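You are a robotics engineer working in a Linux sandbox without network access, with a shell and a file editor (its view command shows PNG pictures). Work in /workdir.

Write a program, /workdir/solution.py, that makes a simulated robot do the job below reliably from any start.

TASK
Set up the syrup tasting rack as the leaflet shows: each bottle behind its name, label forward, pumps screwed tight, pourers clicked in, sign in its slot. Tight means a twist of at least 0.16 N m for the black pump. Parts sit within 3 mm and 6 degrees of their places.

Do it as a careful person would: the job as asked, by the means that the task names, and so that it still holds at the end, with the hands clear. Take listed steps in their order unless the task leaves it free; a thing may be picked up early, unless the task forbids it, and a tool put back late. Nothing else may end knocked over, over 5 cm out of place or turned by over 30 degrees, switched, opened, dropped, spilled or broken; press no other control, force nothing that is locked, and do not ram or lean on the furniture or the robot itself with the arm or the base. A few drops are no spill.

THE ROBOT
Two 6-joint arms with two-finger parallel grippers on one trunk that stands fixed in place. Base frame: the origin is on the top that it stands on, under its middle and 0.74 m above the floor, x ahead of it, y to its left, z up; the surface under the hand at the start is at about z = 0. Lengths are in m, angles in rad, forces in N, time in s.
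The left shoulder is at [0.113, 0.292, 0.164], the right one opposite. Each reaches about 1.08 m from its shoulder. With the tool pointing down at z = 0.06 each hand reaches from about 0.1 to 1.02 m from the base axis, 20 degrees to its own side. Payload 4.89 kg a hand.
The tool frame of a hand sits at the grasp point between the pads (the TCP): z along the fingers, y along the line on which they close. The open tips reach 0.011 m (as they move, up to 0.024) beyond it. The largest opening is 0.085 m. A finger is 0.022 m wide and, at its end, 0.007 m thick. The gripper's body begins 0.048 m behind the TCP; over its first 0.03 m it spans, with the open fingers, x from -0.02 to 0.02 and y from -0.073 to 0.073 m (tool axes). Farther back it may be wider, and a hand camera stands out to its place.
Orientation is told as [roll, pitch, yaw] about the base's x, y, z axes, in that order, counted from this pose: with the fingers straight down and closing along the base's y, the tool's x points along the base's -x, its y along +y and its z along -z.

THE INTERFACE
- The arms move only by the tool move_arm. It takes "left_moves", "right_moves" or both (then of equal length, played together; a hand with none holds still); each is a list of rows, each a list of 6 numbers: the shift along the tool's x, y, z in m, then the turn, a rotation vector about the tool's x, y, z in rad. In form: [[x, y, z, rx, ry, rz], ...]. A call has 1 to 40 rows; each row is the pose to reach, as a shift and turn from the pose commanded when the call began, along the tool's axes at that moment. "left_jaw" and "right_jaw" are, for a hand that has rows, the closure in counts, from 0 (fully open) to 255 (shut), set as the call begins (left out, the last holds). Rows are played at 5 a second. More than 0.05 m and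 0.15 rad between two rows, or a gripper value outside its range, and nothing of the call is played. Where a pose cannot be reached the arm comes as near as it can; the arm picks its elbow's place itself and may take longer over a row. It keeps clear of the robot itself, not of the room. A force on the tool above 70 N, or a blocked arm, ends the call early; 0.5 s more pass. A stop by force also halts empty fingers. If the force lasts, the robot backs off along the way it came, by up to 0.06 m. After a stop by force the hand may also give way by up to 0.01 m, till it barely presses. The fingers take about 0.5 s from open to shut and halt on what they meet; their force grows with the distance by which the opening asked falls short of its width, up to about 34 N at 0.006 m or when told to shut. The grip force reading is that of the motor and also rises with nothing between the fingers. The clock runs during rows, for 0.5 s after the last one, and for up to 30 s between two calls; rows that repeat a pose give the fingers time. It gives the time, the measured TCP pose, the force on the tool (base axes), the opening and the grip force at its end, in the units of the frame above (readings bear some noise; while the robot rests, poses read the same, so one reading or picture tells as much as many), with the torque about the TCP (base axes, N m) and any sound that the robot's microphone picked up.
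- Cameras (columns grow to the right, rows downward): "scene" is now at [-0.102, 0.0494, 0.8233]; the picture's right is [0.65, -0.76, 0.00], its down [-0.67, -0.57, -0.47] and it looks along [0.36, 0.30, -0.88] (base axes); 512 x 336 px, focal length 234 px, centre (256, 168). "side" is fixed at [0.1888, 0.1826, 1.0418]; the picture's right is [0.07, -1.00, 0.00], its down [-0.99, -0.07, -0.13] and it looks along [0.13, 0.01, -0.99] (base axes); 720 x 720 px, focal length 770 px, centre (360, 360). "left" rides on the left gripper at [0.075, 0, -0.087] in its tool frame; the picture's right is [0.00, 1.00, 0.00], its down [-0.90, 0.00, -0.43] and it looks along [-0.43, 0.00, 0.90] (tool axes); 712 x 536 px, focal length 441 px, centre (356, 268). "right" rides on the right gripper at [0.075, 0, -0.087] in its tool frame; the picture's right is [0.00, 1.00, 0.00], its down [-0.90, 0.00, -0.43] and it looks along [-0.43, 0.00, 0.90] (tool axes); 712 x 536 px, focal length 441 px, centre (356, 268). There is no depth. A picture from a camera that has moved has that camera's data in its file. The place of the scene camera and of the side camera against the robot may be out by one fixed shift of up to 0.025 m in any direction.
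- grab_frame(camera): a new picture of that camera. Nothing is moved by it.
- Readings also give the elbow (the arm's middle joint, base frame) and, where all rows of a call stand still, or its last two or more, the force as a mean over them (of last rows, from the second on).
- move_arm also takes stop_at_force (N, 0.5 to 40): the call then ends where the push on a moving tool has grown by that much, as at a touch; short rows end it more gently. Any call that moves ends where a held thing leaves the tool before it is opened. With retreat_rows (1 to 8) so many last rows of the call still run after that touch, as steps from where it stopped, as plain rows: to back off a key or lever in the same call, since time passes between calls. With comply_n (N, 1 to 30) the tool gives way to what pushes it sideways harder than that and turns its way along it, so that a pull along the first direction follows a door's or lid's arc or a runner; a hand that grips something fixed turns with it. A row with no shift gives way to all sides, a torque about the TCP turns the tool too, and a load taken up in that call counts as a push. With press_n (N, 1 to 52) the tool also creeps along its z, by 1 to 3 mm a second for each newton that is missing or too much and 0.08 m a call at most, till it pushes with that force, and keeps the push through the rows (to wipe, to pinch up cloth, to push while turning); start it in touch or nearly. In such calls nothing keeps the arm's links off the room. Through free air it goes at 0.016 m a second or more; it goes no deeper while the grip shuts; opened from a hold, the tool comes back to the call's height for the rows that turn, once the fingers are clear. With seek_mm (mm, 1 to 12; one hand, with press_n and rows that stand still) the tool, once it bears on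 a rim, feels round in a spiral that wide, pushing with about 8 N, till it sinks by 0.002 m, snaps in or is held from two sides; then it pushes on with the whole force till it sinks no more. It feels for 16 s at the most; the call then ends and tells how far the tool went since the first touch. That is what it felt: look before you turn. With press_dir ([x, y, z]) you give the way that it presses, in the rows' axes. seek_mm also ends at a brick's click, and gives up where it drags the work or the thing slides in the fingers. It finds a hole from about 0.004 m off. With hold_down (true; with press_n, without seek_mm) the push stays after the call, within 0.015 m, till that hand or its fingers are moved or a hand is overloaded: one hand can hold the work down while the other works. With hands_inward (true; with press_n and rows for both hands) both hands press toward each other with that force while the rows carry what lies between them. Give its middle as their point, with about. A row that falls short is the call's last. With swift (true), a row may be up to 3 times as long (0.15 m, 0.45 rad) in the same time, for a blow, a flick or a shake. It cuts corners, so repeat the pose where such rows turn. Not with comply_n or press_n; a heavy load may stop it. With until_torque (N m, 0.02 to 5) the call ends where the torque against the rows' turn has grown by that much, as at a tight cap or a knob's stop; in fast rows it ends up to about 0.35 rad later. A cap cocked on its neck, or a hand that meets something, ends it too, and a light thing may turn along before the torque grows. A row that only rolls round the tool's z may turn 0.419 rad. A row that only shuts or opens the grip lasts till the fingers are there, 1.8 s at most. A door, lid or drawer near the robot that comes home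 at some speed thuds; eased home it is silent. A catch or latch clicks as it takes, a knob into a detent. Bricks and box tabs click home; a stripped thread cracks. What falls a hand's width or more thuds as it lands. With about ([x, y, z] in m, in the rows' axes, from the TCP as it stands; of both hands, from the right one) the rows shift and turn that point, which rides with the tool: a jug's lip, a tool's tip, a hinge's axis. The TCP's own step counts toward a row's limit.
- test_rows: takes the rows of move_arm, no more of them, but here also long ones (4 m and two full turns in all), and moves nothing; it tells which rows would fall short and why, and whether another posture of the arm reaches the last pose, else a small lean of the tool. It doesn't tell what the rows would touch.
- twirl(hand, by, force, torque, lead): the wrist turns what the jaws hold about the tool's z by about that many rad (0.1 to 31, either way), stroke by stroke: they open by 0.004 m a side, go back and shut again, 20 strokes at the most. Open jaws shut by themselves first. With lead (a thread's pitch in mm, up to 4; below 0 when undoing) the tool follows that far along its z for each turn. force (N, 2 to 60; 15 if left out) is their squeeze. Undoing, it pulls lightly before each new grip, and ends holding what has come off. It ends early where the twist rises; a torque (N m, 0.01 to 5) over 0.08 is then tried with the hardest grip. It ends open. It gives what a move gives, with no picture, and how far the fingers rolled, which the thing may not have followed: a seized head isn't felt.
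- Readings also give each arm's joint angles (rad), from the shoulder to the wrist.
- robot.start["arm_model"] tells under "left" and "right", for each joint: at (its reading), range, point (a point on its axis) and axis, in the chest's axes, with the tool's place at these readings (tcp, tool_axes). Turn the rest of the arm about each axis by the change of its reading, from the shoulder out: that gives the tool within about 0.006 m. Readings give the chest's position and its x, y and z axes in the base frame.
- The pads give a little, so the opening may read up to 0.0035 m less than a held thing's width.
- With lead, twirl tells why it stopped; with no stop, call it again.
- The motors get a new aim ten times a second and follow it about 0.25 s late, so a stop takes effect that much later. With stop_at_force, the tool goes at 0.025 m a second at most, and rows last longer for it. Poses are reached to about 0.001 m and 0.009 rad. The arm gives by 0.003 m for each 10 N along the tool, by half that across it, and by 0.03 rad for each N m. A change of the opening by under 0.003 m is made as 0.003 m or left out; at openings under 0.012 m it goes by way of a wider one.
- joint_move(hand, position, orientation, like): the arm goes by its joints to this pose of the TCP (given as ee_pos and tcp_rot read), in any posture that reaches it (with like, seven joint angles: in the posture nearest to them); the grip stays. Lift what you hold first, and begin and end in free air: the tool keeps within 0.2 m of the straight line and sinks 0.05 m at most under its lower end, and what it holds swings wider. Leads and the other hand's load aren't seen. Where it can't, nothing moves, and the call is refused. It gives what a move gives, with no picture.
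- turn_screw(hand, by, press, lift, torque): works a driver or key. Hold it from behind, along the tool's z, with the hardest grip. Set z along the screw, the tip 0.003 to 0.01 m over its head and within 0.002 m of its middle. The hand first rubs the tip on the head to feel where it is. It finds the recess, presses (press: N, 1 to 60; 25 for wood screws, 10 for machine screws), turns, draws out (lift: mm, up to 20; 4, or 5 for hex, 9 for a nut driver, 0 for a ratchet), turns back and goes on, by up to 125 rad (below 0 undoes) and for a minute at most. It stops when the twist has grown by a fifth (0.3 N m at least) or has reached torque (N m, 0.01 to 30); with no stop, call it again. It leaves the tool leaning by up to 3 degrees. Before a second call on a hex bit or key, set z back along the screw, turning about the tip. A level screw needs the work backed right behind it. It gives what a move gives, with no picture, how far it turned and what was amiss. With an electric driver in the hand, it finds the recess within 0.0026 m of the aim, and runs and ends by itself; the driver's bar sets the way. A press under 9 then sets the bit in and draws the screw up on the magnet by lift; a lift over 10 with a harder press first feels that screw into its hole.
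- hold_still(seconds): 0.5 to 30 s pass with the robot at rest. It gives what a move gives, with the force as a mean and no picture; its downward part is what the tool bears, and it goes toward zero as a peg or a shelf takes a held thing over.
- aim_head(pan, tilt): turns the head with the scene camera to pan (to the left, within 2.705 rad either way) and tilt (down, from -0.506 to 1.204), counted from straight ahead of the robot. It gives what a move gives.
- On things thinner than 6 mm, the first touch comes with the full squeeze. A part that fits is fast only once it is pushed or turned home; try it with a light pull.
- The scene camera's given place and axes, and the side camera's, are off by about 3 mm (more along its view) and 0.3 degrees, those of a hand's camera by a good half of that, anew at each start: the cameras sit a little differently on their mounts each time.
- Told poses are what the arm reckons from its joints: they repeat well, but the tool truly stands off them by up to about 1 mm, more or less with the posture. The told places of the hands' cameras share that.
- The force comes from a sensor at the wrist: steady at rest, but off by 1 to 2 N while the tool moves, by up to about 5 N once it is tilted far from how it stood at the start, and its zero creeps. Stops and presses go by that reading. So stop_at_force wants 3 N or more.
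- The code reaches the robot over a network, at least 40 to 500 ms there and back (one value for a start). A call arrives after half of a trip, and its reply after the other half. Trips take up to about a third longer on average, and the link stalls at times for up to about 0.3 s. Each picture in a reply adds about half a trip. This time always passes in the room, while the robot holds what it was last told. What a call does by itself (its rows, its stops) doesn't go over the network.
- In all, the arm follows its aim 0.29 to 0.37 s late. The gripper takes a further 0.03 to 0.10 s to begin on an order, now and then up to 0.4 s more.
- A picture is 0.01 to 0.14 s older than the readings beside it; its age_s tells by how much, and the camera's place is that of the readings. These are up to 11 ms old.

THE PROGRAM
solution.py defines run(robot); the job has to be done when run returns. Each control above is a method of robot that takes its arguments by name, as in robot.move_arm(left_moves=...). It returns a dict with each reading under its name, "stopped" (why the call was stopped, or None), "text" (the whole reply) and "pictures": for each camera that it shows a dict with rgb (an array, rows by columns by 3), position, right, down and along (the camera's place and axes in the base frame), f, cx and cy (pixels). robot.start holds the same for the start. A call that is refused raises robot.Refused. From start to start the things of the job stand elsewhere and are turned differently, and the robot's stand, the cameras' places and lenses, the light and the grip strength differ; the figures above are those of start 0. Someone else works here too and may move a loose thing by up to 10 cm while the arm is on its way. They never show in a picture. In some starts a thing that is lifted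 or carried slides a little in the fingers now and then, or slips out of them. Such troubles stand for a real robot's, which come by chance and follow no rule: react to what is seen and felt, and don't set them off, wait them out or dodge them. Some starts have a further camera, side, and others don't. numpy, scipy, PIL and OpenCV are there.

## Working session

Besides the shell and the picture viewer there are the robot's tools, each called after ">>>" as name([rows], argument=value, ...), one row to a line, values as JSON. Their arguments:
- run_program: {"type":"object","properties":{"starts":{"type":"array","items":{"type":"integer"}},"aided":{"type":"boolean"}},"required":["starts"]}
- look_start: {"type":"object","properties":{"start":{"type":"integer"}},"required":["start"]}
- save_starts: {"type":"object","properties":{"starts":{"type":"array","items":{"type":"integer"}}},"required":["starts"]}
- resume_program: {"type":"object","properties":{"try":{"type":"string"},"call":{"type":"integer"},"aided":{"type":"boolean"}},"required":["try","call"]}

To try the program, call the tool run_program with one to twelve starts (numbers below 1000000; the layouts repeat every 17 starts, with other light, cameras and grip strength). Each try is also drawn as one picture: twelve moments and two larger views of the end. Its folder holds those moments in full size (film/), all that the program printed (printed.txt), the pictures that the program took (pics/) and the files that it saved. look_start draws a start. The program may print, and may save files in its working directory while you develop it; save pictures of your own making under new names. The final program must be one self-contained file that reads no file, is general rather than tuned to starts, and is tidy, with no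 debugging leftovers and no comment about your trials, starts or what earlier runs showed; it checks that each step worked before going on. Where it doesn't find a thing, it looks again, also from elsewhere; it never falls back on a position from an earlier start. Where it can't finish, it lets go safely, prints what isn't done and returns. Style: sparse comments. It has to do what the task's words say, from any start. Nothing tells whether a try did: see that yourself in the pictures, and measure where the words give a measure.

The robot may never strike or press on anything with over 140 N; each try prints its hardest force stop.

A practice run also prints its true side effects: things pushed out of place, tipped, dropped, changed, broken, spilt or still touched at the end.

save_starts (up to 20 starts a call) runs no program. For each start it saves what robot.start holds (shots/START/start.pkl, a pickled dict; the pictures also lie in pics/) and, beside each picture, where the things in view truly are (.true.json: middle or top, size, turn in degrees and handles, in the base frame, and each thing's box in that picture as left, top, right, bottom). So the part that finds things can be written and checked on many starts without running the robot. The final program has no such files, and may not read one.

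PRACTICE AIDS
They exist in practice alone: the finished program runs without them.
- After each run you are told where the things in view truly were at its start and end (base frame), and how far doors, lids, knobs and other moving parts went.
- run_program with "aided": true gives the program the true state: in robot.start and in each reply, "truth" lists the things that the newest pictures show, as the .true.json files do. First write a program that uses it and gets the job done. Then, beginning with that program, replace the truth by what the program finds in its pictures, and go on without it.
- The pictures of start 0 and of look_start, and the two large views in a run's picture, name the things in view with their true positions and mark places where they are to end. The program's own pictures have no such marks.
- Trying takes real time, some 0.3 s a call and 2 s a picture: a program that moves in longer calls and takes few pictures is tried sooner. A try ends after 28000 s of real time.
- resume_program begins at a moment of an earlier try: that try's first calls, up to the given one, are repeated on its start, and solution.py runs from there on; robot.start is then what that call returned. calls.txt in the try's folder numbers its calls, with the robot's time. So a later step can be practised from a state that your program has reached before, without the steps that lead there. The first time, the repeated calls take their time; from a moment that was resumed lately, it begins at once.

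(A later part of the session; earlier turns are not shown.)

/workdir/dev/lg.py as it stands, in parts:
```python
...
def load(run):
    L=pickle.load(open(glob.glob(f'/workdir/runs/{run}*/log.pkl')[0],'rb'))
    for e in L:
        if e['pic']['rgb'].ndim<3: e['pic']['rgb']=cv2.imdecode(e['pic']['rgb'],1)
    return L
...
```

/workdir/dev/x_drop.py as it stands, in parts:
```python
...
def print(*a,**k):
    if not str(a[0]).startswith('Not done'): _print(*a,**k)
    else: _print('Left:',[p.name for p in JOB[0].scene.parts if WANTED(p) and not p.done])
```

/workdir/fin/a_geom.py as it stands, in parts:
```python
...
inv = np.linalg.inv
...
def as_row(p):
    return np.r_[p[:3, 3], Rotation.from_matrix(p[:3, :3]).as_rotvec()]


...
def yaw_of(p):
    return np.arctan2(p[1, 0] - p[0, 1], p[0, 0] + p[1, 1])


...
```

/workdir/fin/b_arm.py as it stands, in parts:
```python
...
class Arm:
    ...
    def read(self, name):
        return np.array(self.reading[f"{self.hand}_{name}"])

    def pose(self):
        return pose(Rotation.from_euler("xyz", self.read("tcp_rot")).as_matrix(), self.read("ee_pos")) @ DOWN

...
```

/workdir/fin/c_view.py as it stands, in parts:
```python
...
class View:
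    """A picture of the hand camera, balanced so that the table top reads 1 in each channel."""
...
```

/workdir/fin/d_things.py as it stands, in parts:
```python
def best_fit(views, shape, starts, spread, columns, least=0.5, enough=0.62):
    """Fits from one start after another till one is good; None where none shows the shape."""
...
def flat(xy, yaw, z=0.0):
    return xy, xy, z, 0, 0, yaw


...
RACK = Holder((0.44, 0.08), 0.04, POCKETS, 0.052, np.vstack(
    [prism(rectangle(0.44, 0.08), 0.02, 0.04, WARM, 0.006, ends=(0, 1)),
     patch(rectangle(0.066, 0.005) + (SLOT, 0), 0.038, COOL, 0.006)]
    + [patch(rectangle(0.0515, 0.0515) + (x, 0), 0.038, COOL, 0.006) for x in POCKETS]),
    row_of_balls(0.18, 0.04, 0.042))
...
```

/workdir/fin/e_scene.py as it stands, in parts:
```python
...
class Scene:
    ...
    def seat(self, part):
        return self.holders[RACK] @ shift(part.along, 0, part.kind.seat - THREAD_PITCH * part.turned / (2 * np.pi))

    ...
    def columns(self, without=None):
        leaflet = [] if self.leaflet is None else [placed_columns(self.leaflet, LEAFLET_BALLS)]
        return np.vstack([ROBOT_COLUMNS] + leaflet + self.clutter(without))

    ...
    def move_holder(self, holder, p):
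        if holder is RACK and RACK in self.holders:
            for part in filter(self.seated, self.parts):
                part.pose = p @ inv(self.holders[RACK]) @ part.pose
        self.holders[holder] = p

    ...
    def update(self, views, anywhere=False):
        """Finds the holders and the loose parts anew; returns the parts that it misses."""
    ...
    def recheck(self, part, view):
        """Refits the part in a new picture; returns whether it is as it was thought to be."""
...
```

```bash
cd /workdir && cat fin/c_view.py fin/d_things.py
```

```text
# ---------------------------------------------------------------- pictures
# A cue is a mix of the colour channels that is higher on a thing than beside it.

WARM = (1.0, 0.0, -1.0)
COOL = (-1.0, 0.0, 1.0)
STEEL = (-1.0, 0.0, 0.2)
GLASS = (-1.0, 0.0, 0.0)
DARK = (-0.33, -0.34, -0.33)
PALE = (0.33, 0.34, 0.33)
CHROMA = np.array([[0.866, -0.866, 0.0], [0.5, 0.5, -1.0]])


def tint(hue):
    return tuple(np.array([np.cos(hue), np.sin(hue)]) @ CHROMA)


def hue_saturation_level(rgb):
    u, w = np.moveaxis(rgb @ CHROMA.T, -1, 0)
    level = rgb.mean(-1)
    return np.arctan2(w, u), np.hypot(u, w) / (level + 0.02), level


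def finger_outline(opening):
    y, tip = opening / 2, 0.0225 - 0.0125 * (opening / FULL_OPENING) ** 2
    return np.array([(0.012, y + 0.009, tip), (0.012, y - 0.001, tip), (-0.012, y - 0.001, tip),
                     (-0.012, y - 0.001, -0.06), (0.02, 0.1, -0.06), (0.006, y + 0.034, tip - 0.034),
                     (0.006, y + 0.021, tip - 0.03), (0.007, y + 0.017, tip - 0.008)])


class View:
    """A picture of the hand camera, balanced so that the table top reads 1 in each channel."""

    def __init__(self, picture, tool, opening, mount):
        self.tool, self.focal = tool, picture["f"]
        self.centre = np.array([picture["cx"], picture["cy"]]) - 0.5
        self.camera = pose(np.c_[picture["right"], picture["down"], picture["along"]], picture["position"]) @ mount
        rgb = np.asarray(picture["rgb"], np.float32)
        free = np.pad(np.ones(np.array(rgb.shape[:2]) - 4, np.float32), 2)
        for side in (1, -1):
            outline = self.project(apply(tool, finger_outline(opening) * (1, side, 1)))
            cv2.fillPoly(free, [np.int32(outline.round())], 0)
        pixels = rgb[free > 0][::7]
        darkest = pixels.min(1)
        self.image = np.dstack([rgb / np.median(pixels[darkest >= np.median(darkest)], 0), free])

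    def project(self, points):
        local = apply(inv(self.camera), points)
        return self.centre + self.focal * local[..., :2] / np.maximum(local[..., 2:], 1e-3)

    def sample(self, pixels):
        """Colours at a grid of pixel places, and which of them are in the picture and clear of the fingers."""
        values = cv2.remap(self.image, np.float32(pixels), None, cv2.INTER_LINEAR)
        return values[..., :3], values[..., 3] > 0.99

    def blocking(self, points, columns, margin=0.0):
        """For each point, which columns stand between it and the camera."""
        ray = self.camera[:3, 3] - points
        below = (columns[:, 2] - points[:, 2:]) / np.maximum(ray[:, 2:], 1e-3)
        ray, offset = ray[:, None, :2], columns[:, :2] - points[:, None, :2]
        nearest = np.clip((offset * ray).sum(2) / ((ray * ray).sum(2) + 1e-9), 0, np.clip(below, 0, 1))
        return (below > 0) & (norm(offset - nearest[..., None] * ray, axis=2) < columns[:, 3] + margin)

    def hidden(self, points, columns):
        if len(columns) == 0 or len(points) == 0:
            return np.zeros(len(points), bool)
        foot = np.r_[points[:, :2].mean(0), points[:, 2].min()]
        near = self.blocking(foot[None], columns, norm(points - foot, axis=1).max())[0]
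        return self.blocking(points, columns[near]).any(1)


# ---------------------------------------------------------------- outlines
# A shape is a table of edge points: place, direction, the normals of the two faces that meet there, cue.
# An edge shows where just one of its faces looks at the camera.

def rectangle(width, depth, corner=0.0):
    arc = np.linspace(0, np.pi / 2, 4 if corner else 1)
    return np.vstack([np.c_[x * (width / 2 - corner) + corner * np.cos(arc + k * np.pi / 2),
                            y * (depth / 2 - corner) + corner * np.sin(arc + k * np.pi / 2)]
                      for k, (x, y) in enumerate(((1, 1), (-1, 1), (-1, -1), (1, -1)))])


def circle(diameter):
    angles = np.arange(24) * np.pi / 12
    return diameter / 2 * np.c_[np.cos(angles), np.sin(angles)]


def edge(start, end, left, right, cue, pitch):
    start, end = np.array(start), np.array(end)
    count = max(1, round(norm(end - start) / pitch))
    places = start + (np.arange(count)[:, None] + 0.5) / count * (end - start)
    return np.c_[places, np.tile(np.r_[(end - start) / norm(end - start), left, right, cue], (count, 1))]


def patch(corners, z, cue, pitch=0.003):
    return np.vstack([edge((*a, z), (*b, z), (0, 0, 1), (0, 0, 0), cue, pitch)
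                      for a, b in zip(corners, np.roll(corners, -1, 0))])


def prism(corners, bottom, top, cue, pitch=0.003, ends=(1, 1)):
    sides = np.roll(corners, -1, 0) - corners
    normals = np.c_[sides[:, 1], -sides[:, 0], np.zeros(len(sides))] / norm(sides, axis=1)[:, None]
    edges = []
    for a, side, before, normal in zip(corners, sides, np.roll(normals, 1, 0), normals):
        edges.append(edge((*a, bottom), (*a, top), before, normal, cue, pitch))
        if ends[0]:
            edges.append(edge((*a, bottom), (*(a + side), bottom), normal, (0, 0, -1), cue, pitch))
        if ends[1]:
            edges.append(edge((*a, top), (*(a + side), top), (0, 0, 1), normal, cue, pitch))
    return np.vstack(edges)


def moved(p, shape):
    vectors = shape[:, 3:12].reshape(-1, 3) @ p[:3, :3].T
    return np.c_[apply(p, shape[:, :3]), vectors.reshape(-1, 9), shape[:, 12:]]


def rod(start, end, diameter, cue, pitch=0.002, ends=(0, 0)):
    way = np.subtract(end, start)
    frame = pose(Rotation.align_vectors([way], [(0, 0, 1)])[0].as_matrix(), start)
    return moved(frame, prism(circle(diameter), 0, norm(way), cue, pitch, ends))


# ---------------------------------------------------------------- fitting outlines to pictures

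STEP = 0.5


def contrasts(view, shape, p, columns, reach):
    """For each edge point in sight: the contrast along its normal, and how motions shift it there."""
    shape = moved(p, shape)
    to_camera = view.camera[:3, 3] - shape[:, :3]
    left, right = ((shape[:, k:k + 3] * to_camera).sum(1) > 0 for k in (6, 9))
    shape[right, 3:6] *= -1
    shape = shape[left != right]
    shape = shape[~view.hidden(shape[:, :3], columns)]
    pixels = view.project(shape[:, :3])
    if len(shape) == 0:
        return np.zeros((0, 2 * reach + 1)), np.zeros((0, 12))
    along = view.project(shape[:, :3] + 1e-4 * shape[:, 3:6]) - pixels
    along /= norm(along, axis=1)[:, None] + 1e-12
    out = along[:, ::-1] * (-1, 1)
    line = pixels[:, None] + STEP * np.arange(-reach - 2, reach + 3)[:, None] * out[:, None]
    samples = [view.sample(line + k * along[:, None]) for k in (-1.5, 0, 1.5)]
    level = (np.mean([rgb for rgb, _ in samples], 0) * shape[:, None, 12:]).sum(2)
    free = np.all([free for _, free in samples], 0)
    contrast = np.maximum(level[:, :-4] - level[:, 4:], 0) * free[:, :-4] * free[:, 4:]
    local = apply(inv(view.camera), shape[:, :3])
    slope = np.c_[out, -(out * local[:, :2]).sum(1) / local[:, 2]] * view.focal / local[:, 2:] / STEP
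    own = slope @ (inv(view.camera) @ p)[:3, :3]
    motion = np.c_[own, np.cross(apply(inv(p), shape[:, :3]), own), -slope, -np.cross(local, slope)]
    seen = free[:, reach] & free[:, reach + 4]
    return contrast[seen], motion[seen]


def gather(views, shape, p, columns, reach):
    tables = [contrasts(view, shape, p, columns, reach) for view in views]
    return [np.vstack(column) for column in zip(*tables)]


def strength(contrast):
    return contrast ** 2 / (contrast ** 2 + 0.05 ** 2)


def search(views, shape, p, spread, columns):
    """The pose with the most edge support among many trials round p."""
    rng, reach, total = np.random.default_rng(0), 60, np.zeros(6)
    for scale in (1.0, 0.5, 0.25, 0.12):
        contrast, motion = gather(views, shape, p @ from_row(total), columns, reach)
        if len(contrast) < 8:
            break
        trials = rng.normal(size=(1200, 6)) * spread * scale
        trials[0] = 0
        shifts = trials @ motion[:, :6].T
        blur = max(0.2 * np.sqrt(np.mean(shifts ** 2)), 0.6)
        support = cv2.GaussianBlur(np.pad(strength(contrast), ((0, 0), (1, 1))), (0, 1), blur, sigmaY=0.01)
        cells = np.clip(shifts.round().astype(int) + reach + 1, 0, 2 * reach + 2)
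        score = support[np.arange(len(support)), cells].mean(1)
        total += trials[np.argmax(score - 0.004 * (((total + trials) / (spread + 1e-9)) ** 2).sum(1))]
    return p @ from_row(total)


def fit(views, shape, start, spread, columns=(), mount_spread=np.zeros(6), doubt=10):
    """Returns the shape's pose, the share of its edges that show, and a correction of the camera's mount."""
    spreads = np.r_[spread, mount_spread] + 1e-9
    p, mount, reach = search(views, shape, start, np.array(spread), columns), np.eye(4), 12
    offsets = np.arange(-reach, reach + 1)
    for width in (4, 3, 3, 2, 2, 2, 2):
        contrast, motion = gather(views, shape, p, columns, reach)
        if len(contrast) < 8:
            return start, 0.0, mount
        pull = contrast ** 2 * np.exp(-0.5 * (offsets / width) ** 2)
        miss = pull @ offsets / (pull.sum(1) + 1e-12)
        weighted = motion.T * strength(np.sqrt(pull.max(1))) / (1 + (miss / 2) ** 2) / 9
        drift = np.r_[as_row(inv(start) @ p), as_row(mount)]
        step = np.linalg.solve(weighted @ motion + np.diag(spreads ** -2),
                               weighted @ (1.5 * miss) - drift / spreads ** 2)
        p, mount = p @ from_row(step[:6]), mount @ from_row(step[6:])
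        for view in views:
            view.camera = view.camera @ from_row(step[6:])
    return p, strength(contrast[:, reach - 1:reach + 2].max(1)).sum() / (len(contrast) + doubt), mount


def best_fit(views, shape, starts, spread, columns, least=0.5, enough=0.62):
    """Fits from one start after another till one is good; None where none shows the shape."""
    best, best_share = None, least
    for start in starts:
        p, share, _ = fit(views, shape, start, spread, columns)
        if share > best_share:
            best, best_share = p, share
        if share > enough:
            break
    return best


# ---------------------------------------------------------------- finding things on the table

CELL = 0.0025
TABLE = np.stack(np.meshgrid(np.arange(-0.1, 0.8, CELL), np.arange(-0.4, 0.65, CELL)), -1)
LEVELS = np.arange(CELL, 0.11, 2 * CELL)
TUMBLES = [turn(z=rad(yaw)) @ turn(y=rad(tilt)) @ turn(z=rad(roll))
           for tilt in (90, 60, 30, 0) for yaw in range(0, 360, 20 if tilt else 360) for roll in range(0, 360, 45)]
FLIPS = [pose(rotation) for rotation in Rotation.create_group("O").as_matrix()]


def flat(xy, yaw, z=0.0):
    return xy, xy, z, 0, 0, yaw


def coloured(hue, tolerance, least, most=9.0):
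    def test(rgb):
        hues, saturation, level = hue_saturation_level(rgb)
        return ((abs(wrap(hues - rad(hue))) < rad(tolerance)) & (level > 0.22)
                & (saturation > least) & (saturation < most))
    return test


def darker_than(limit):
    def test(rgb):
        _, saturation, level = hue_saturation_level(rgb)
        return (level < limit) & (saturation < 0.25)
    return test


def chart(views, z, test):
    """How well the views agree, from -1 to 1, that the points at this height pass the test."""
    points = np.dstack([TABLE, np.full(TABLE.shape[:2], z)])
    votes = count = 0
    for view in views:
        rgb, free = view.sample(view.project(points))
        free &= rgb.min(-1) < 1.15
        votes, count = votes + free * (2.0 * test(rgb) - 1), count + free
    return np.float32(votes / (count + 0.7))


def within(column, margin):
    return norm(TABLE - column[:2], axis=2) < column[3] + margin


def slabs(values, size, holes, yaws, columns):
    """Yields poses where a slab with square holes (x, width) matches the chart outside the columns, best first."""
    cells = int((np.hypot(*size) / 2 + 0.017) / CELL)
    grid = CELL * np.stack(np.meshgrid(*[np.arange(-cells, cells + 1)] * 2), -1)
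    scores = []
    for yaw in yaws:
        local = grid @ turn(z=yaw)[:2, :2]
        inside, near = ((abs(local) < np.array(size) / 2 + margin).all(2) for margin in (0, 0.012))
        for x, width in holes:
            inside &= (abs(local - (x, 0)) > width / 2).any(2)
        kernel = inside / inside.sum() - (near & ~inside) / (near & ~inside).sum()
        scores.append(cv2.filter2D(values, -1, np.float32(kernel), borderType=cv2.BORDER_CONSTANT))
    score, best_yaw = np.max(scores, 0), yaws[np.argmax(scores, 0)]
    for column in columns:
        score[within(column, 0.012)] = -9
    for _ in range(4):
        cell = np.unravel_index(np.argmax(score), score.shape)
        score[within((*TABLE[cell], 0, 0), 0.02)] = -9
        yield upright(*TABLE[cell], 0, best_yaw[cell])


def boxes(views, size, test, columns, near):
    """For one blob after another that passes the test, yields the poses in which a box fills it best."""
    votes = np.stack([chart(views, z, test) for z in LEVELS], -1)
    corner, step = np.r_[TABLE[0, 0], LEVELS[0]], CELL * np.array([1, 1, 2])
    rng = np.random.default_rng(0)
    around = rng.uniform(-0.5, 0.5, (2000, 3)) * (size + 0.02)
    points = np.r_[rng.uniform(-0.5, 0.5, (60, 3)) * size, around[(abs(around) > size / 2 + 0.002).any(1)][:90]]
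    blur = max(size.min() / 3, 0.002)
    peaks = (gaussian_filter(votes, blur / step) - norm(TABLE - near, axis=2)[..., None]
             - gaussian_filter(votes, (3 * blur + 0.005) / step * (1, 1, 0.3)))
    for column in columns:
        peaks[within(column, 0.006)[..., None] & (LEVELS < column[2] + 0.015)] = -9
    for _ in range(6):
        i, j, k = np.unravel_index(np.argmax(peaks), peaks.shape)
        peaks[within((*TABLE[i, j], 0, 0.008), size.max() / 2)] = -9
        places, found = (*TABLE[i, j], LEVELS[k]) + rng.uniform(-0.4, 0.4, (600, 3)) * size.max(), []
        for p in TUMBLES:
            cells = ((places[:, None] + apply(p, points) - corner) / step).round().astype(int)[..., [1, 0, 2]]
            values = votes[tuple(np.moveaxis(np.clip(cells, 0, np.array(votes.shape) - 1), 2, 0))]
            score = values[:, :60].mean(1) - values[:, 60:].mean(1)
            found.append((score.max(), shift(*places[np.argmax(score)]) @ p))
        yield [p for _, p in sorted(found, key=lambda item: -item[0])[:40]]


def fit_tumbled(views, shape, starts, spread, columns):
    """The best fit and its share, from the starts and from the best of them laid on their other sides."""
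    results = []
    for keep in (2, 1, 0):
        results += [fit(views, shape, p, spread, columns, doubt=len(shape) / 4)[:2] for p in starts if tilt_of(p) < 2]
        results.sort(key=lambda result: -result[1] * (tilt_of(result[0]) < 2))
        starts = [p @ flip for p, share in results[:keep] for flip in FLIPS if share > 0.25]
    return results[0]


# ---------------------------------------------------------------- the things
# Each thing's frame has its front along -y. Balls (x, y, z, radius) stand for its bulk.
# Placed on the table they count as columns (x, y, top, radius).

POCKETS = (-0.180, -0.108, -0.036, 0.036, 0.108)
SLOT = 0.183
SYRUPS = {"rose": (16, 25, 0.12), "mint": (168, 25, 0.1), "mango": (75, 9, 0.2),
          "blueberry": (274, 25, 0.1), "caramel": (53, 10, 0.1, 0.34)}
SYRUPS_SIDEWAYS = {**SYRUPS, "caramel": (52, 5, 0.3)}
WOOD = (59, 8, 0.27)
THREAD_TURNS, THREAD_PITCH = 3, 0.003
ROBOT_COLUMNS = np.array([(0, 0, 1.0, 0.03), (0.06, 0.42, 0.23, 0.06), (0.13, 0.535, 0.65, 0.06)])


def row_of_balls(half, top, radius):
    return [(x, 0, top - radius, radius) for x in np.linspace(-half, half, int(2 * half / radius) + 2)]


def placed_columns(p, balls):
    balls = np.array(balls, float)
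    return np.c_[apply(p, balls[:, :3]) + balls[:, 3:] * (0, 0, 1), balls[:, 3]]


@dataclass(frozen=True, eq=False)
class Holder:
    size: tuple
    level: float        # height at which its wood is looked for
    places: tuple
    hole: float
    shape: np.ndarray
    balls: list


RACK = Holder((0.44, 0.08), 0.04, POCKETS, 0.052, np.vstack(
    [prism(rectangle(0.44, 0.08), 0.02, 0.04, WARM, 0.006, ends=(0, 1)),
     patch(rectangle(0.066, 0.005) + (SLOT, 0), 0.038, COOL, 0.006)]
    + [patch(rectangle(0.0515, 0.0515) + (x, 0), 0.038, COOL, 0.006) for x in POCKETS]),
    row_of_balls(0.18, 0.04, 0.042))
STAND = Holder((0.194, 0.04), 0.103, (-0.068, 0.0, 0.068), 0.03,
               prism(rectangle(0.194, 0.04, 0.004), 0.098, 0.103, WARM, 0.005),
               row_of_balls(0.075, 0.103, 0.024) + row_of_balls(0.075, 0.012, 0.037))
BLOCK = Holder((0.12, 0.044), 0.025, (-0.033, 0.033), 0.024,
               prism(rectangle(0.12, 0.044, 0.004), 0.0, 0.025, WARM, 0.004), row_of_balls(0.04, 0.025, 0.024))
REST = Holder((0.08, 0.045), 0.015, (0.0,), 0.0, np.vstack(
    [prism(rectangle(0.08, 0.05), 0.0, 0.006, WARM, 0.004, ends=(1, 0)),
     prism(rectangle(0.08, 0.027), 0.012, 0.026, WARM, 0.004, ends=(0, 1))]), row_of_balls(0.02, 0.026, 0.022))
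HOLDERS = (RACK, STAND, BLOCK, REST)

PAGE = turn(x=rad(59.5))
LEAFLET_PRINT = moved(PAGE, np.vstack([
    patch(rectangle(0.137, 0.025) + (0.1275, 0.0695), 0, DARK, 0.005),
    patch(np.array([(-0.093, 0.07), (-0.093, 0.059), (0.036, 0.041), (0.044, 0.05), (0.044, 0.06)]), 0, DARK, 0.005)]))
LEAFLET_BALLS = [(*apply(PAGE, (x, y, -0.015)), 0.018)
                 for x in np.linspace(-0.197, 0.197, 15) for y in np.linspace(0.02, 0.295, 7)]


@dataclass(frozen=True, eq=False)
class Grip:
    tool: np.ndarray    # in the part's frame
    opening: float


def from_above(z, opening, yaws, lean=0.0):
    return [Grip(upright(0, 0, z, rad(yaw)) @ turn(y=lean) @ DOWN, opening) for yaw in yaws]


def from_all_round(z, opening, step, slants, back=0.012):
    return [Grip(upright(0, 0, z, rad(yaw)) @ turn(y=rad(sign * slant)) @ shift(z=back) @ DOWN, opening)
            for yaw in range(0, 360, step) for slant in slants for sign in (1, -1)]


@dataclass(frozen=True, eq=False)
class Kind:
    grips: list         # the ordinary grips, best first
    slanted: list       # grips for a part that has fallen or stands far off
    width: float
    holder: Holder
    rest: float         # height of its origin where it is supplied
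    seat: float         # height of its origin where it bears in the rack
    mouth: float        # height of the opening that it enters
    depth: float        # the lift that frees it
    touch: float        # the push that tells that it bears
    slack: float        # how much higher than reckoned it may bear
    play: tuple         # how it may slide in the fingers, in the tool's axes
    aside: tuple        # the tool's shift that opens the view on it above its seat
    box: tuple          # size of its most telling piece
    middle: float       # height of that piece
    shape: np.ndarray   # edges that show where it stands
    more: np.ndarray    # further edges that show where it lies
    balls: list
    tip: tuple = ()     # further edges that show while it hangs in the fingers


FRONT = shift(y=-0.025) @ turn(x=np.pi / 2)
BOTTLE = Kind(
    grips=from_above(0.118, 0.05, (90, 75, 105, 60, 120)),
    slanted=(from_all_round(0.106, 0.05, 15, range(10, 50, 5)) + from_all_round(0.052, 0.085, 45, (45, 60, 75, 90))
             + from_all_round(0.035, 0.085, 45, (105, 120, 135))),
    width=0.024, holder=None, rest=0.0, seat=0.01, mouth=0.04, depth=0.03, touch=9, slack=0.016,
    play=(0.002, 0.0007, 0.004, 0.004, 0.03, 0.05), aside=(0, 0), box=(0.045, 0.045, 0.064), middle=0.037,
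    shape=moved(FRONT, np.vstack([patch(rectangle(0.041, 0.0385) + (0, 0.0513), 0, PALE, 0.002),
                                  patch(rectangle(0.041, 0.0076) + (0, 0.059), 0, DARK, 0.002)])),
    more=np.vstack([prism(rectangle(0.05, 0.05, 0.007), 0.0, 0.075, GLASS, 0.005, ends=(1, 0)),
                    rod((0, 0, 0.094), (0, 0, 0.112), 0.024, GLASS, ends=(0, 1))]),
    balls=[(0, 0, 0.025, 0.031), (0, 0, 0.054, 0.031), (0, 0, 0.099, 0.013)])
PUMP = Kind(
    grips=from_above(0.026, 0.055, (-90, -110, -70, 90, 70, 110)),
    slanted=from_all_round(0.008, 0.055, 5, (30, 45, 90), 0.016),
    width=0.034, holder=STAND, rest=0.103, seat=0.1142, mouth=0.122, depth=0.088, touch=5, slack=0.005,
    play=(0.003, 0.0007, 0.005, 0.004, 0.06, 0.1), aside=(-0.025, 0), box=(0.032, 0.032, 0.04), middle=0.018,
    shape=np.vstack([prism(circle(0.034), 0.0, 0.0195, DARK), prism(circle(0.021), 0.039, 0.041, DARK, ends=(0, 1)),
                     rod((0, -0.015, 0.0346), (0, -0.042, 0.0346), 0.0066, DARK, 0.0015)]),
    more=np.vstack([rod((0, 0, 0.03), (0, 0, 0.039), 0.021, DARK),
                    rod((0, 0, -0.08), (0, 0, -0.03), 0.005, PALE, 0.005)]),
    balls=[(0, 0, 0.005, 0.017), (0, 0, 0.031, 0.011), (0, -0.025, 0.036, 0.006), (0, -0.042, 0.036, 0.006),
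           (0, 0, -0.04, 0.004), (0, 0, -0.08, 0.004)],
    tip=(rod((0, 0, -0.08), (0, 0, -0.042), 0.005, DARK, ends=(1, 0)),))
POURER = Kind(
    grips=from_above(0.025, 0.044, (-90, -110, -70, -130, -50, -150, -30, -170, -10, 170, 10)),
    slanted=from_all_round(0.0055, 0.044, 5, (30, 45, 90), 0.018),
    width=0.028, holder=BLOCK, rest=0.025, seat=0.123, mouth=0.122, depth=0.018, touch=5, slack=0.005,
    play=(0.0015, 0.0007, 0.002, 0.004, 0.02, 0.15), aside=(0, 0), box=(0.018, 0.018, 0.018), middle=-0.009,
    shape=np.vstack([prism(circle(0.0282), 0.0, 0.011, STEEL),
                     rod((0, 0, 0.028), (0, -0.0047, 0.04), 0.007, STEEL, 0.001),
                     rod((0, -0.0047, 0.04), (0, -0.0134, 0.055), 0.0057, STEEL, 0.001),
                     rod((0, -0.0134, 0.055), (0, -0.014, 0.056), 0.005, STEEL, ends=(0, 1))]),
    more=rod((0, 0, -0.018), (0, 0, -0.001), 0.0185, DARK, ends=(1, 0)),
    balls=[(0, 0, 0.002, 0.014), (0, -0.008, 0.047, 0.011), (0, 0, -0.009, 0.01)])
CARD_CORNERS = tuple(edge((x, -0.001, z), (x, 0.001, z), *faces, DARK, 0.0002) for x, z, faces in (
    (0.032, 0.11, ((0, 0, 1), (1, 0, 0))), (-0.032, 0.11, ((-1, 0, 0), (0, 0, 1))),
    (0.032, 0.0, ((1, 0, 0), (0, 0, -1))), (-0.032, 0.0, ((0, 0, -1), (-1, 0, 0)))))
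SIGN = Kind(
    grips=from_above(0.106, 0.03, (0, 180)) + from_above(0.106, 0.03, (180,), lean=0.35),
    slanted=from_all_round(0.09, 0.03, 180, (15, 30, 45), 0.01),
    width=0.004, holder=REST, rest=0.006, seat=0.01, mouth=0.04, depth=0.038, touch=5, slack=0.013,
    play=(0.001, 0.0005, 0.0007, 0.004, 0.02, 0.005), aside=(0, 0.012), box=(0.064, 0.004, 0.11), middle=0.055,
    shape=np.vstack([prism(rectangle(0.064, 0.004), 0.0, 0.11, DARK, 0.006), *CARD_CORNERS[:2]]),
    more=np.vstack([moved(turn(z=yaw) @ turn(x=np.pi / 2), patch(rectangle(width, 0.007) + (0, z), 0.002, PALE))
                    for yaw in (0, np.pi) for width, z in ((0.022, 0.0935), (0.024, 0.0785), (0.046, 0.0635))]),
    balls=row_of_balls(0.029, 0.11, 0.004) + [(x, 0, z, 0.004) for x in (-0.029, 0.029) for z in (0.004, 0.04, 0.075)],
    tip=CARD_CORNERS[2:])
STEPS = (BOTTLE, PUMP, POURER, SIGN)


@dataclass(eq=False)
class Part:
    name: str
    kind: Kind
    along: float                # its place along the rack
    pose: np.ndarray = None
    last_seen: np.ndarray = None
    views: tuple = ()           # pictures of it where it now stands
    turned: float = 0.0         # how far it is screwed on
    sounds: list = field(default_factory=list)
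    failed_grips: list = field(default_factory=list)
    tries: int = 0
    done: bool = False

    @property
    def balls(self):
        return self.kind.balls

    @property
    def clicked(self):
        return self.sounds[-1:] == ["snap"]

    @property
    def standing(self):
        return self.pose is not None and tilt_of(self.pose) < 0.14

    @property
    def cue(self):
        return tint(rad(SYRUPS[self.name][0]))

    @property
    def syrup(self):
        return patch(rectangle(0.0453, 0.0453, 0.0042), 0.0687, self.cue, 0.002)

    @property
    def shape(self):
        return np.vstack([self.syrup, self.kind.shape]) if self.kind is BOTTLE else self.kind.shape

    @property
    def whole(self):
        if self.kind is BOTTLE:
            syrup = prism(rectangle(0.0453, 0.0453, 0.0042), 0.005, 0.0687, self.cue, 0.005)
            return np.vstack([syrup, BOTTLE.shape[::2], BOTTLE.more])
        return np.vstack([self.kind.shape, self.kind.more])

    @property
    def hanging(self):
        return np.vstack([self.shape, *self.kind.tip])


def label_contrast(view, bottle, columns):
    """How much paler than its band the bottle's front is, and how many pixels the band covers."""
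    x, z = np.meshgrid(np.linspace(-0.018, 0.018, 19), np.arange(0.040, 0.0765, 0.001))
    points = apply(bottle @ FRONT, np.dstack([x, z, 0 * x]))
    pixels = view.project(points)
    rgb, free = view.sample(pixels)
    behind = apply(inv(bottle @ FRONT), view.camera[:3, 3])[2] < 0
    if behind or not free.all() or view.hidden(points[8:30:7, ::6].reshape(-1, 3), columns).any():
        return 0.0, 0.0
    rows, band = np.convolve(rgb.min(2).mean(1), np.ones(5) / 5, "valid"), np.arange(12, 23)
    area = cv2.contourArea(np.float32(pixels[[15, 15, 23, 23], [0, -1, -1, 0]]))
    return (np.minimum(rows[band - 8], rows[band + 7]) - rows[band]).max(), area
```

```bash
cd /workdir && cat dev/fz.py dev/wrap.py dev/t_plan.py dev/x_drop.py dev/x_bot.py; ls dev
```

```text
exec(open('/workdir/dev/lg.py').read().replace("exec(open('/workdir/src/a_geom.py').read()+open('/workdir/src/b_arm.py').read()+open('/workdir/src/c_parts.py').read())","exec(''.join(open(f).read() for f in sorted(glob.glob('/workdir/fin/[a-z]_*.py'))))"))
_s=open('/workdir/dev/vz.py').read();import time
exec(_s[_s.index('def V('):])
_s=open('/workdir/dev/surv.py').read()
exec(_s[_s.index('SR='):_s.index('def shape_of')]);exec(_s[_s.index('def tnear'):])
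FLAVOURS=tuple(SYRUPS)
def tname(part): return {BOTTLE:part.name,PUMP:'black pump',POURER:'steel pourer',SIGN:'tasting sign'}[part.kind]
def perr(part,P,T):
    c=tp(T,tname(part))
    if P is None or not c: return None
    return e3(P,min(c,key=lambda Q:norm(Q[:3,3]-P[:3,3])))
HN=('rack','pump stand','pourer block','sign rest')
def scene_of(e):
    sc=Scene();sc.holders={h:e['holders'][n] for h,n in zip(HOLDERS,HN) if n in e['holders']};sc.mount=e['mount'];sc.calibrated=True;sc.leaflet=e.get('leaflet')
    for p in sc.parts: p.pose=e['poses'][p.name]
    return sc
def part_of(sc,name): return [p for p in sc.parts if p.name==name][0]
def rawlog(run): return pickle.load(open(glob.glob(f'/workdir/runs/{run}*/log.pkl')[0],'rb'))
def VV(e):
    if e['pic']['rgb'].ndim<3: e['pic']['rgb']=cv2.imdecode(e['pic']['rgb'],1)
    return V(e,e['mount'])
def runs(pat): return [d.split('/')[-2] for d in sorted(glob.glob(f'/workdir/runs/{pat}*/log.pkl'))]
def surveys(run):
    "(first index, entries) of each block of ring looks"
    L=rawlog(run);out=[];i=0
    while i<len(L):
        if L[i]['tag']=='look_round':
            j=i
            while j+1<len(L) and L[j+1]['tag']=='look_round' and not (j>i and np.allclose(L[j+1]['tool'],L[0]['tool'],atol=.02)): j+=1
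            out.append((i,L[i:j+1]));i=j
        i+=1
    return out


# ======== dev only
import pickle,sys,traceback,time as _time
def truth_pose(t):
    n=t['name'];c=t['centre'];P=upright(*c,rad(t['yaw']))
    if 'bottle' in n: return P@shift(z=-0.056)
    if n=='black pump': return P@shift(0,0.014,0.0195)
    if n=='steel pourer': return P@shift(0,0.0015,-0.020)
    if n=='tasting sign': return P@shift(z=-0.055)
    return at_height(P,0)
HN=dict(zip(HOLDERS,('rack','pump stand','pourer block','sign rest')));LOG=[];EV=[];JOB=[None]
np.set_printoptions(precision=1,suppress=True,linewidth=170)
def ev(*a):
    EV.append('%6.1f '%JOB[0].arm.reading['time']+' '.join(str(x) for x in a))
class Spy:
    def __init__(s,r): s.r=r;s.n=0
    def __getattr__(s,k):
        v=getattr(s.r,k)
        if not callable(v) or k=='Refused': return v
        def f(**kw):
            s.n+=1;o=v(**kw)
            if k=='grab_frame': s.last=o
            elif JOB[0] is not None:
                h=[l for l in o['text'].splitlines() if l.startswith('heard')]
                if h or o.get('stopped'): ev('   call',s.n,k,(o.get('stopped') or '')[:70],h,np.array(o['right_ee_pos'])*1000,o['right_contact_force'])
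            return o
        return f
_look=Job.look
def look(s):
    v=_look(s);g=s.robot.last;pic=dict(g['pictures']['right']);pic['rgb']=cv2.imencode('.png',pic['rgb'])[1]
    tag=sys._getframe(1).f_code.co_name;tag=sys._getframe(2).f_code.co_name if tag=='w' else tag
    LOG.append(dict(tag=tag,cam='right',pic=pic,tool=v.tool,opening=float(s.arm.read('opening')),truth=g.get('truth',[]),part=CUR[0],held=s.held and s.held.name,grip=s.grip and s.grip.tool,mount=s.scene.mount,call=s.robot.n,
        poses={p.name:p.pose for p in s.scene.parts},holders={HN[h]:p for h,p in s.scene.holders.items()},hold=s.hold,leaflet=s.scene.leaflet))
    return v
Job.look=look;CUR=[None]
def terr(part):
    n={BOTTLE:part.name,PUMP:'black pump',POURER:'steel pourer',SIGN:'tasting sign'}[part.kind]
    c=[t for t in LOG[-1]['truth'] if n in t['name']]
    if not c or part.pose is None: return None
    t=min(c,key=lambda t:norm(truth_pose(t)[:3,3]-part.pose[:3,3]));d=as_row(inv(truth_pose(t))@part.pose);return np.r_[d[:3]*1000,np.degrees(d[5]),t['tilt']]
def mm(r): return np.r_[r[:3]*1000,np.degrees(r[3:])]
def spy(cls,name,after):
    f=getattr(cls,name)
    def w(s,*a,**k):
        try: r=f(s,*a,**k)
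        except Trouble as e: ev(name,'raised',e);raise
        after(s,r,*a);return r
    setattr(cls,name,w)
_do=Job.do
def do(s,part): CUR[0]=part.name;ev('==',part.name,'call',s.robot.n);_do(s,part)
Job.do=do
_init=Job.__init__
def init(s,r): _init(s,r);JOB[0]=s
Job.__init__=init
spy(Scene,'update',lambda s,r,*a:ev('update',len(s.holders),'missing',[p.name for p in r],'fallen',[(p.name,p.pose[:3,3]*1000,p.pose[:3,2]) for p in s.parts if p.pose is not None and not p.standing],'pic',len(LOG)-1))
spy(Scene,'recheck',lambda s,r,p,v:ev('recheck',r,terr(p),'pic',len(LOG)-1))
spy(Job,'check_hold',lambda s,r,v:ev('hold',mm(as_row(inv(s.hold)@s.grip.tool)),terr(s.held),'pic',len(LOG)-1))
_mh=Scene.move_holder
def mh(s,h,p):
    if h is RACK and h in s.holders and JOB[0]: ev('rack',mm(as_row(inv(s.holders[h])@p))[[0,1,5]])
    _mh(s,h,p)
Scene.move_holder=mh
spy(Job,'lower',lambda s,r,g,*a:ev('lower',r,mm(as_row(inv(g)@s.held.pose))))
spy(Job,'inspect',lambda s,r,p:ev('inspect',mm(r)[[0,1,2,5]]))
spy(Planner,'plan',lambda s,r,p:r[1] is not None and ev('plan grip',mm(as_row(r[0].tool@DOWN)),'lean',int(np.degrees(lean_of(p.pose@r[0].tool))),int(np.degrees(lean_of(r[1]@r[0].tool))),'goal',r[1][:3,3]*1000,int(np.degrees(tilt_of(r[1])))))
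spy(Job,'take',lambda *a:0)
spy(Job,'screw',lambda s,r,p:ev('screwed'))
def judge(robot):
    robot.aim_head(pan=.8,tilt=1.1);T=robot.grab_frame(camera='scene').get('truth',[]);R=[t for t in T if t['name']=='tasting rack']
    if not R: return
    R=truth_pose(R[0]);E=[]
    for p in JOB[0].scene.parts:
        n={BOTTLE:p.name,PUMP:'black pump',POURER:'steel pourer',SIGN:'tasting sign'}[p.kind];z={BOTTLE:.066,PUMP:.086,POURER:.142,SIGN:.065}[p.kind]
        c=[(mm(as_row(inv(R@shift(p.along))@at_height(truth_pose(t),0))),t) for t in T if n in t['name']]
        if not c: E.append((p.name,-1,-1,0));continue
        d,t=min(c,key=lambda c:norm(c[0][:2]));E.append((p.name,norm(d[:2]),abs(d[5]) if p.kind is not SIGN else min(abs(d[5]),180-abs(d[5])),(t['centre'][2]-z)*1000))
    print('JUDGE xy %s %.1f, yaw %s %.0f,'%(*max(E,key=lambda e:e[1])[:2],*max(E,key=lambda e:e[2])[:3:2]),'z/unseen',[(e[0],round(e[3])) for e in E if abs(e[3])>.5 or e[1]<0])
_run=run
def run(robot):
    try: _run(Spy(robot));judge(robot)
    except Exception: traceback.print_exc(file=sys.stdout)
    finally:
        pickle.dump(LOG,open('log.pkl','wb'));open('events.txt','w').write('\n'.join(EV)+'\n')
        if JOB[0]: print('t',JOB[0].arm.reading['time'],'calls',JOB[0].robot.n,'pics',len(LOG),'failed lowers',sum('lower False' in e for e in EV))
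__name__='x';exec(open('dev/t_one.py').read())
n=0
for r,sc,s0,views,odd in scenes():
    n+=1
    if n%2!=int(sys.argv[1]): continue
    pl=Planner(s0);pl.scene=sc;keep=[p.pose for p in sc.parts]
    for p,t in odd:
        TP=p.pose
        for q,q0 in zip(sc.parts,s0.parts):
            if q is not p: q.pose=sc.seat(q) if STEPS.index(q.kind)<STEPS.index(p.kind) or q.kind is p.kind else q0.pose
        o='';t0=time.time()
        for k in range(3):
            try: g,goal=pl.plan(p)
            except Trouble as e: o+=' NONE';break
            if goal is None: o+=' ordinary';break
            o+=' [z%d slant %d lean %d>%d tilt %d m %.0f %.0f]'%(g.tool[2,3]*1000,np.degrees(lean_of(g.tool)),np.degrees(lean_of(p.pose@g.tool)),np.degrees(lean_of(goal@g.tool)),np.degrees(tilt_of(goal)),1000*pl.merit(p.pose,g,sc.columns(p)),1000*pl.merit(goal,g,sc.columns(p)))
            p.pose=goal
            if p.kind is not BOTTLE and p.standing: break
        print(r[-3:],'%-16s'%p.name,'tilt %d r %.2f %.0fs'%(t['tilt'],distance(TP),time.time()-t0),o,flush=True)
        for q,P in zip(sc.parts,keep): q.pose=P

# ---- injected drops: CHOOSE names parts dropped once in their first carry; WANTED tells which parts are worked on
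_insert=Job.insert;DROP={};RNG=[None]
def insert(s,part):
    if DROP.get(part.name):
        DROP[part.name]-=1;a=s.arm;rng=RNG[0];h=s.carry_height();u=rng.random()
        if part.kind is not BOTTLE:
            a.rise(a.aim[2,3]+rng.uniform(.02,.08));d=rng.normal(size=2);d*=.03/norm(d);a.line(shift(*(d*.35))@a.aim)
        elif u<.85:
            a.rise(a.aim[2,3]+rng.uniform(.1,1)*(h-a.aim[2,3]));d=rng.normal(size=2);d*=.03/norm(d)
        else:
            g=s.scene.seat(part)[:3,3];f=rng.uniform(.1,.6)
            a.rise(h);d=(g-a.aim[:3,3])[:2];a.line(shift(*(d*f))@a.aim);d*=.03/norm(d)
        ev('DROP',part.name,a.aim[:3,3]*1000)
        if part.kind is BOTTLE: a.play([eased(shift(*(d*k),.01)@a.aim) for k in (-.5,-1,-1,-1)])
        a.play([eased(shift(*(d*k))@a.aim) for k in (.5,1.5,2.5)] if part.kind is BOTTLE else [a.aim]*3,.05)
        raise Trouble('injected')
    _insert(s,part)
Job.insert=insert
_next=Scene.next_part
def next_part(s):
    if RNG[0] is None:
        RNG[0]=rng=np.random.default_rng(int(abs(s.parts[0].pose[0,3])*1e7)%100000)
        for n in CHOOSE(s.parts,rng): DROP[n]=1
    every=s.parts;s.parts=[p for p in every if p.kind is BOTTLE or WANTED(p)]
    part=_next(s);s.parts=every
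    return part if any(WANTED(p) and not p.done and p.tries<MOST_TRIES for p in every) else None
Scene.next_part=next_part
_print=print
def print(*a,**k):
    if not str(a[0]).startswith('Not done'): _print(*a,**k)
    else: _print('Left:',[p.name for p in JOB[0].scene.parts if WANTED(p) and not p.done])
def CHOOSE(P,rng):
    B=sorted(P[:5],key=lambda p:distance(p.pose));return [B[rng.integers(3)].name,B[3+rng.integers(2)].name]
def WANTED(p): return p.kind is BOTTLE
aid1.py
aid2.py
aid3.py
base.py
cache.py
common.py
drop_set.py
e2.py
e3.py
e4.py
e5.py
e6.py
evs.sh
fall.py
fall2.py
first.py
fz.py
hold_set.py
kin.py
layouts.py
lg.py
meas.py
moves.py
n1.py
p1.py
par.sh
pourer_set.py
rec.sh
sub.py
surv.py
t_chain.py
t_fal.py
t_fall.py
t_hold.py
t_kin.py
t_leaf.py
t_moved.py
t_moved2.py
t_mv.py
t_one.py
t_pc.py
t_pl.py
t_plan.py
t_prof.py
t_re.py
t_s2.py
t_s3.py
t_sign.py
t_sl.py
t_surv.py
t_whole.py
t_why.py
tile.py
tp.py
vz.py
wrap.py
x_bot.py
x_drop.py
x_mv.py
x_top.py
x_twist.py
```

View /workdir/runs/035_start211/pics/723_right.png

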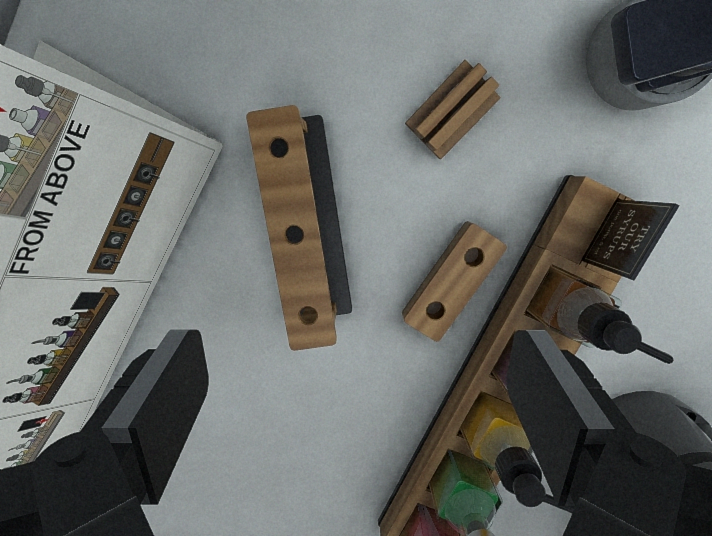

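```bash
cd /workdir && tail -75 runs/035_start211/calls.txt | cut -c1-150 | head -40; cat runs/035_start211/pics/723_right.json; grep -n grab runs/035_start211/calls.txt | tail -62 | cut -c1-60 | tr '\n' ' '
```

```text
593 1064.8 s grab_frame
594 1067.3 s move_arm
595 1068.5 s hold_still
596 1068.7 s grab_frame
597 1074.0 s move_arm
598 1078.1 s move_arm
599 1079.2 s hold_still
600 1079.4 s grab_frame
601 1082.1 s move_arm
602 1083.2 s hold_still
603 1083.4 s grab_frame
604 1086.0 s move_arm
605 1087.2 s hold_still
606 1087.4 s grab_frame
607 1093.3 s move_arm
608 1094.4 s move_arm
609 1095.6 s move_arm
610 1096.8 s hold_still
611 1097.0 s grab_frame
612 1098.3 s hold_still
613 1099.3 s move_arm
614 1100.6 s move_arm
615 1101.9 s move_arm
616 1107.2 s move_arm
617 1109.9 s move_arm
618 1111.0 s hold_still
619 1111.2 s grab_frame
620 1113.8 s move_arm
621 1114.9 s hold_still
622 1115.1 s grab_frame
623 1117.7 s move_arm
624 1118.8 s hold_still
625 1119.0 s grab_frame
626 1124.4 s move_arm
627 1128.4 s move_arm
628 1129.6 s hold_still
629 1129.8 s grab_frame
630 1132.3 s move_arm
631 1133.5 s hold_still
632 1133.6 s grab_frame
{"position": [0.2866, 0.036, 0.45], "right": [-0.9635, 0.2678, 0.0017], "down": [0.2624, 0.9426, 0.2067], "along": [0.0537, 0.1996, -0.9784], "f": 440.9, "cx": 356.0, "cy": 268.0, "age_s": 0.028}331:331 613.1 s grab_frame 388:388 736.9 s grab_frame 393:393 742.6 s grab_frame 396:396 749.3 s grab_frame 404:404 759.9 s grab_frame 416:416 774.7 s grab_frame 421:421 781.1 s grab_frame 424:424 787.8 s grab_frame 432:432 798.0 s grab_frame 443:443 811.7 s grab_frame 448:448 819.0 s grab_frame 451:451 824.8 s grab_frame 459:459 836.4 s grab_frame 466:466 846.0 s grab_frame 474:474 860.1 s grab_frame 477:477 864.0 s grab_frame 480:480 867.9 s grab_frame 484:484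 878.7 s grab_frame 487:487 882.6 s grab_frame 490:490 886.5 s grab_frame 495:495 896.1 s grab_frame 503:503 910.3 s grab_frame 506:506 914.2 s grab_frame 509:509 918.1 s grab_frame 513:513 928.9 s grab_frame 516:516 932.7 s grab_frame 519:519 936.6 s grab_frame 524:524 946.3 s grab_frame 532:532 960.5 s grab_frame 535:535 964.4 s grab_frame 538:538 968.3 s grab_frame 542:542 979.1 s grab_frame 545:545 983.0 s grab_frame 548:548 986.9 s grab_frame 553:553 996.5 s grab_frame 561:561 1010.6 s grab_frame 564:564 1014.5 s grab_frame 567:567 1018.4 s grab_frame 571:571 1029.2 s grab_frame 574:574 1033.1 s grab_frame 577:577 1037.0 s grab_frame 582:582 1046.7 s grab_frame 590:590 1060.9 s grab_frame 593:593 1064.8 s grab_frame 596:596 1068.7 s grab_frame 600:600 1079.4 s grab_frame 603:603 1083.4 s grab_frame 606:606 1087.4 s grab_frame 611:611 1097.0 s grab_frame 619:619 1111.2 s grab_frame 622:622 1115.1 s grab_frame 625:625 1119.0 s grab_frame 629:629 1129.8 s grab_frame 632:632 1133.6 s grab_frame 635:635 1137.5 s grab_frame 640:640 1147.2 s grab_frame 648:648 1161.3 s grab_frame 651:651 1165.2 s grab_frame 654:654 1169.1 s grab_frame 658:658 1179.8 s grab_frame 661:661 1184.0 s grab_frame 664:664 1187.8 s grab_frame 
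```

```bash
cd /workdir && ls runs/035_start211/pics | grep right.png | tr '\n' ' ' | sed 's/_right.png//g'; cat > dev/plain.py <<'EOF'
# views from the pics/ of a plain (unwrapped) run
exec(open('/workdir/dev/fz.py').read())
import json,os
CIT=pose(np.c_[(0,1,0),(-.903,0,-.43),(-.43,0,.903)],(.075,0,-.087))
def pnums(run): return sorted(int(os.path.basename(f).split('_')[0]) for f in glob.glob(f'/workdir/runs/{run}/pics/*_right.png'))[1:]
def pview(run,n,opening=.085,mount=np.eye(4)):
    b=f'/workdir/runs/{run}/pics/{n:03d}_right';pic=json.load(open(b+'.json'));pic['rgb']=cv2.imread(b+'.png')[...,::-1]
    cam=pose(np.c_[pic['right'],pic['down'],pic['along']],pic['position'])
    return View(pic,cam@inv(CIT),opening,mount)
def high(run,n): return json.load(open(f'/workdir/runs/{run}/pics/{n:03d}_right.json'))['position'][2]>.4
def blocks(run):
    out=[];prev=False
    for n in pnums(run):
        h=high(run,n)
        if h and not prev: out.append([])
        if h: out[-1].append(n)
        prev=h
    return out
EOF
cat > dev/t_211.py <<'EOF'
exec(open('/workdir/dev/plain.py').read())
run='035_start211';B=blocks(run);print(B)
sc=Scene();sc.update([pview(run,n) for n in B[0]])
for p in sc.parts[:-1]: p.pose=sc.seat(p);p.done=True
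s=sc.parts[-1];s.tries=1
N=pnums(run)
for b in B[1:]:
    n=N[N.index(b[0])-1]
    v=pview(run,n,.03,sc.mount)
    p=best_fit([v], RACK.shape, [sc.holders[RACK]], flat(0.0015, 0.004), sc.columns(RACK), least=0.28);sc.move_holder(RACK,p)
    if b is B[1]: s.pose=sc.seat(s)
    sc.recheck(s,v);e=as_row(inv(sc.seat(s))@s.pose);print(n,'inspect',e[:3]*1000,np.degrees(e[5]),'rack',sc.holders[RACK][:2,3],np.degrees(yaw_of(sc.holders[RACK])))
    sc.update([pview(run,n,.085,sc.mount) for n in b]);e=as_row(inv(sc.seat(s))@s.pose);print('  survey',e[:3]*1000,np.degrees(e[5]),'rack',sc.holders[RACK][:2,3]*1000,s.pose[:2,3]*1000)
EOF
python dev/t_211.py
```

```text
000 011 015 019 025 028 032 037 041 051 059 065 070 079 088 094 097 107 115 121 124 134 141 149 156 159 168 176 182 185 195 203 266 272 275 283 291 353 359 362 370 378 438 443 446 455 467 472 475 484 495 500 503 511 519 527 530 533 537 540 544 549 557 560 563 567 571 574 579 587 590 593 597 601 604 609 617 620 623 627 630 634 639 647 650 653 657 660 663 669 677 680 683 687 690 693 698 707 710 713 717 720 723 [[11, 15, 19, 25, 28, 32], [527, 530, 533, 537, 540, 544], [557, 560, 563, 567, 571, 574], [587, 590, 593, 597, 601, 604], [617, 620, 623, 627, 630, 634], [647, 650, 653, 657, 660, 663], [677, 680, 683, 687, 690, 693], [707, 710, 713, 717, 720, 723]]
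519 inspect [-0.8  3.8  0. ] 1.204485181806803 rack [0.2 0.3] -130.16599766648608
  survey [-0.8  3.7  0. ] -0.6709942551548794 rack [195.9 287.6] [ 81.4 145.9]
549 inspect [-0.9  3.7  0. ] 1.425123063951191 rack [0.2 0.3] -130.1345641895664
  survey [-0.9  3.7  0. ] -0.4706117497480555 rack [196.  287.7] [ 81.5 146.1]
579 inspect [-0.9  3.7  0. ] 1.3949236452459393 rack [0.2 0.3] -130.14920389775259
  survey [-1.1  3.7  0. ] -0.6097863785189908 rack [195.9 287.7] [ 81.6 146.2]
609 inspect [-0.9  3.8  0. ] 1.246188074614687 rack [0.2 0.3] -130.117899676035
  survey [-0.9  3.7  0. ] -0.6728942752116427 rack [196.1 287.6] [ 81.6 146. ]
639 inspect [-1.   3.7  0. ] 1.538705834922992 rack [0.2 0.3] -130.14971185832852
  survey [-1.   3.7  0. ] -0.6118830387466513 rack [196.  287.7] [ 81.7 146.1]
669 inspect [-0.9  3.8  0. ] 1.2166171051833545 rack [0.2 0.3] -130.13003707665806
  survey [-0.9  3.7  0. ] -0.6301778195553951 rack [196.  287.7] [ 81.5 146. ]
698 inspect [-1.   3.9  0. ] 1.338340041732363 rack [0.2 0.3] -130.1422834902339
  survey [-1.   3.6  0. ] -0.5102670472954809 rack [196.  287.7] [ 81.5 146.1]
```

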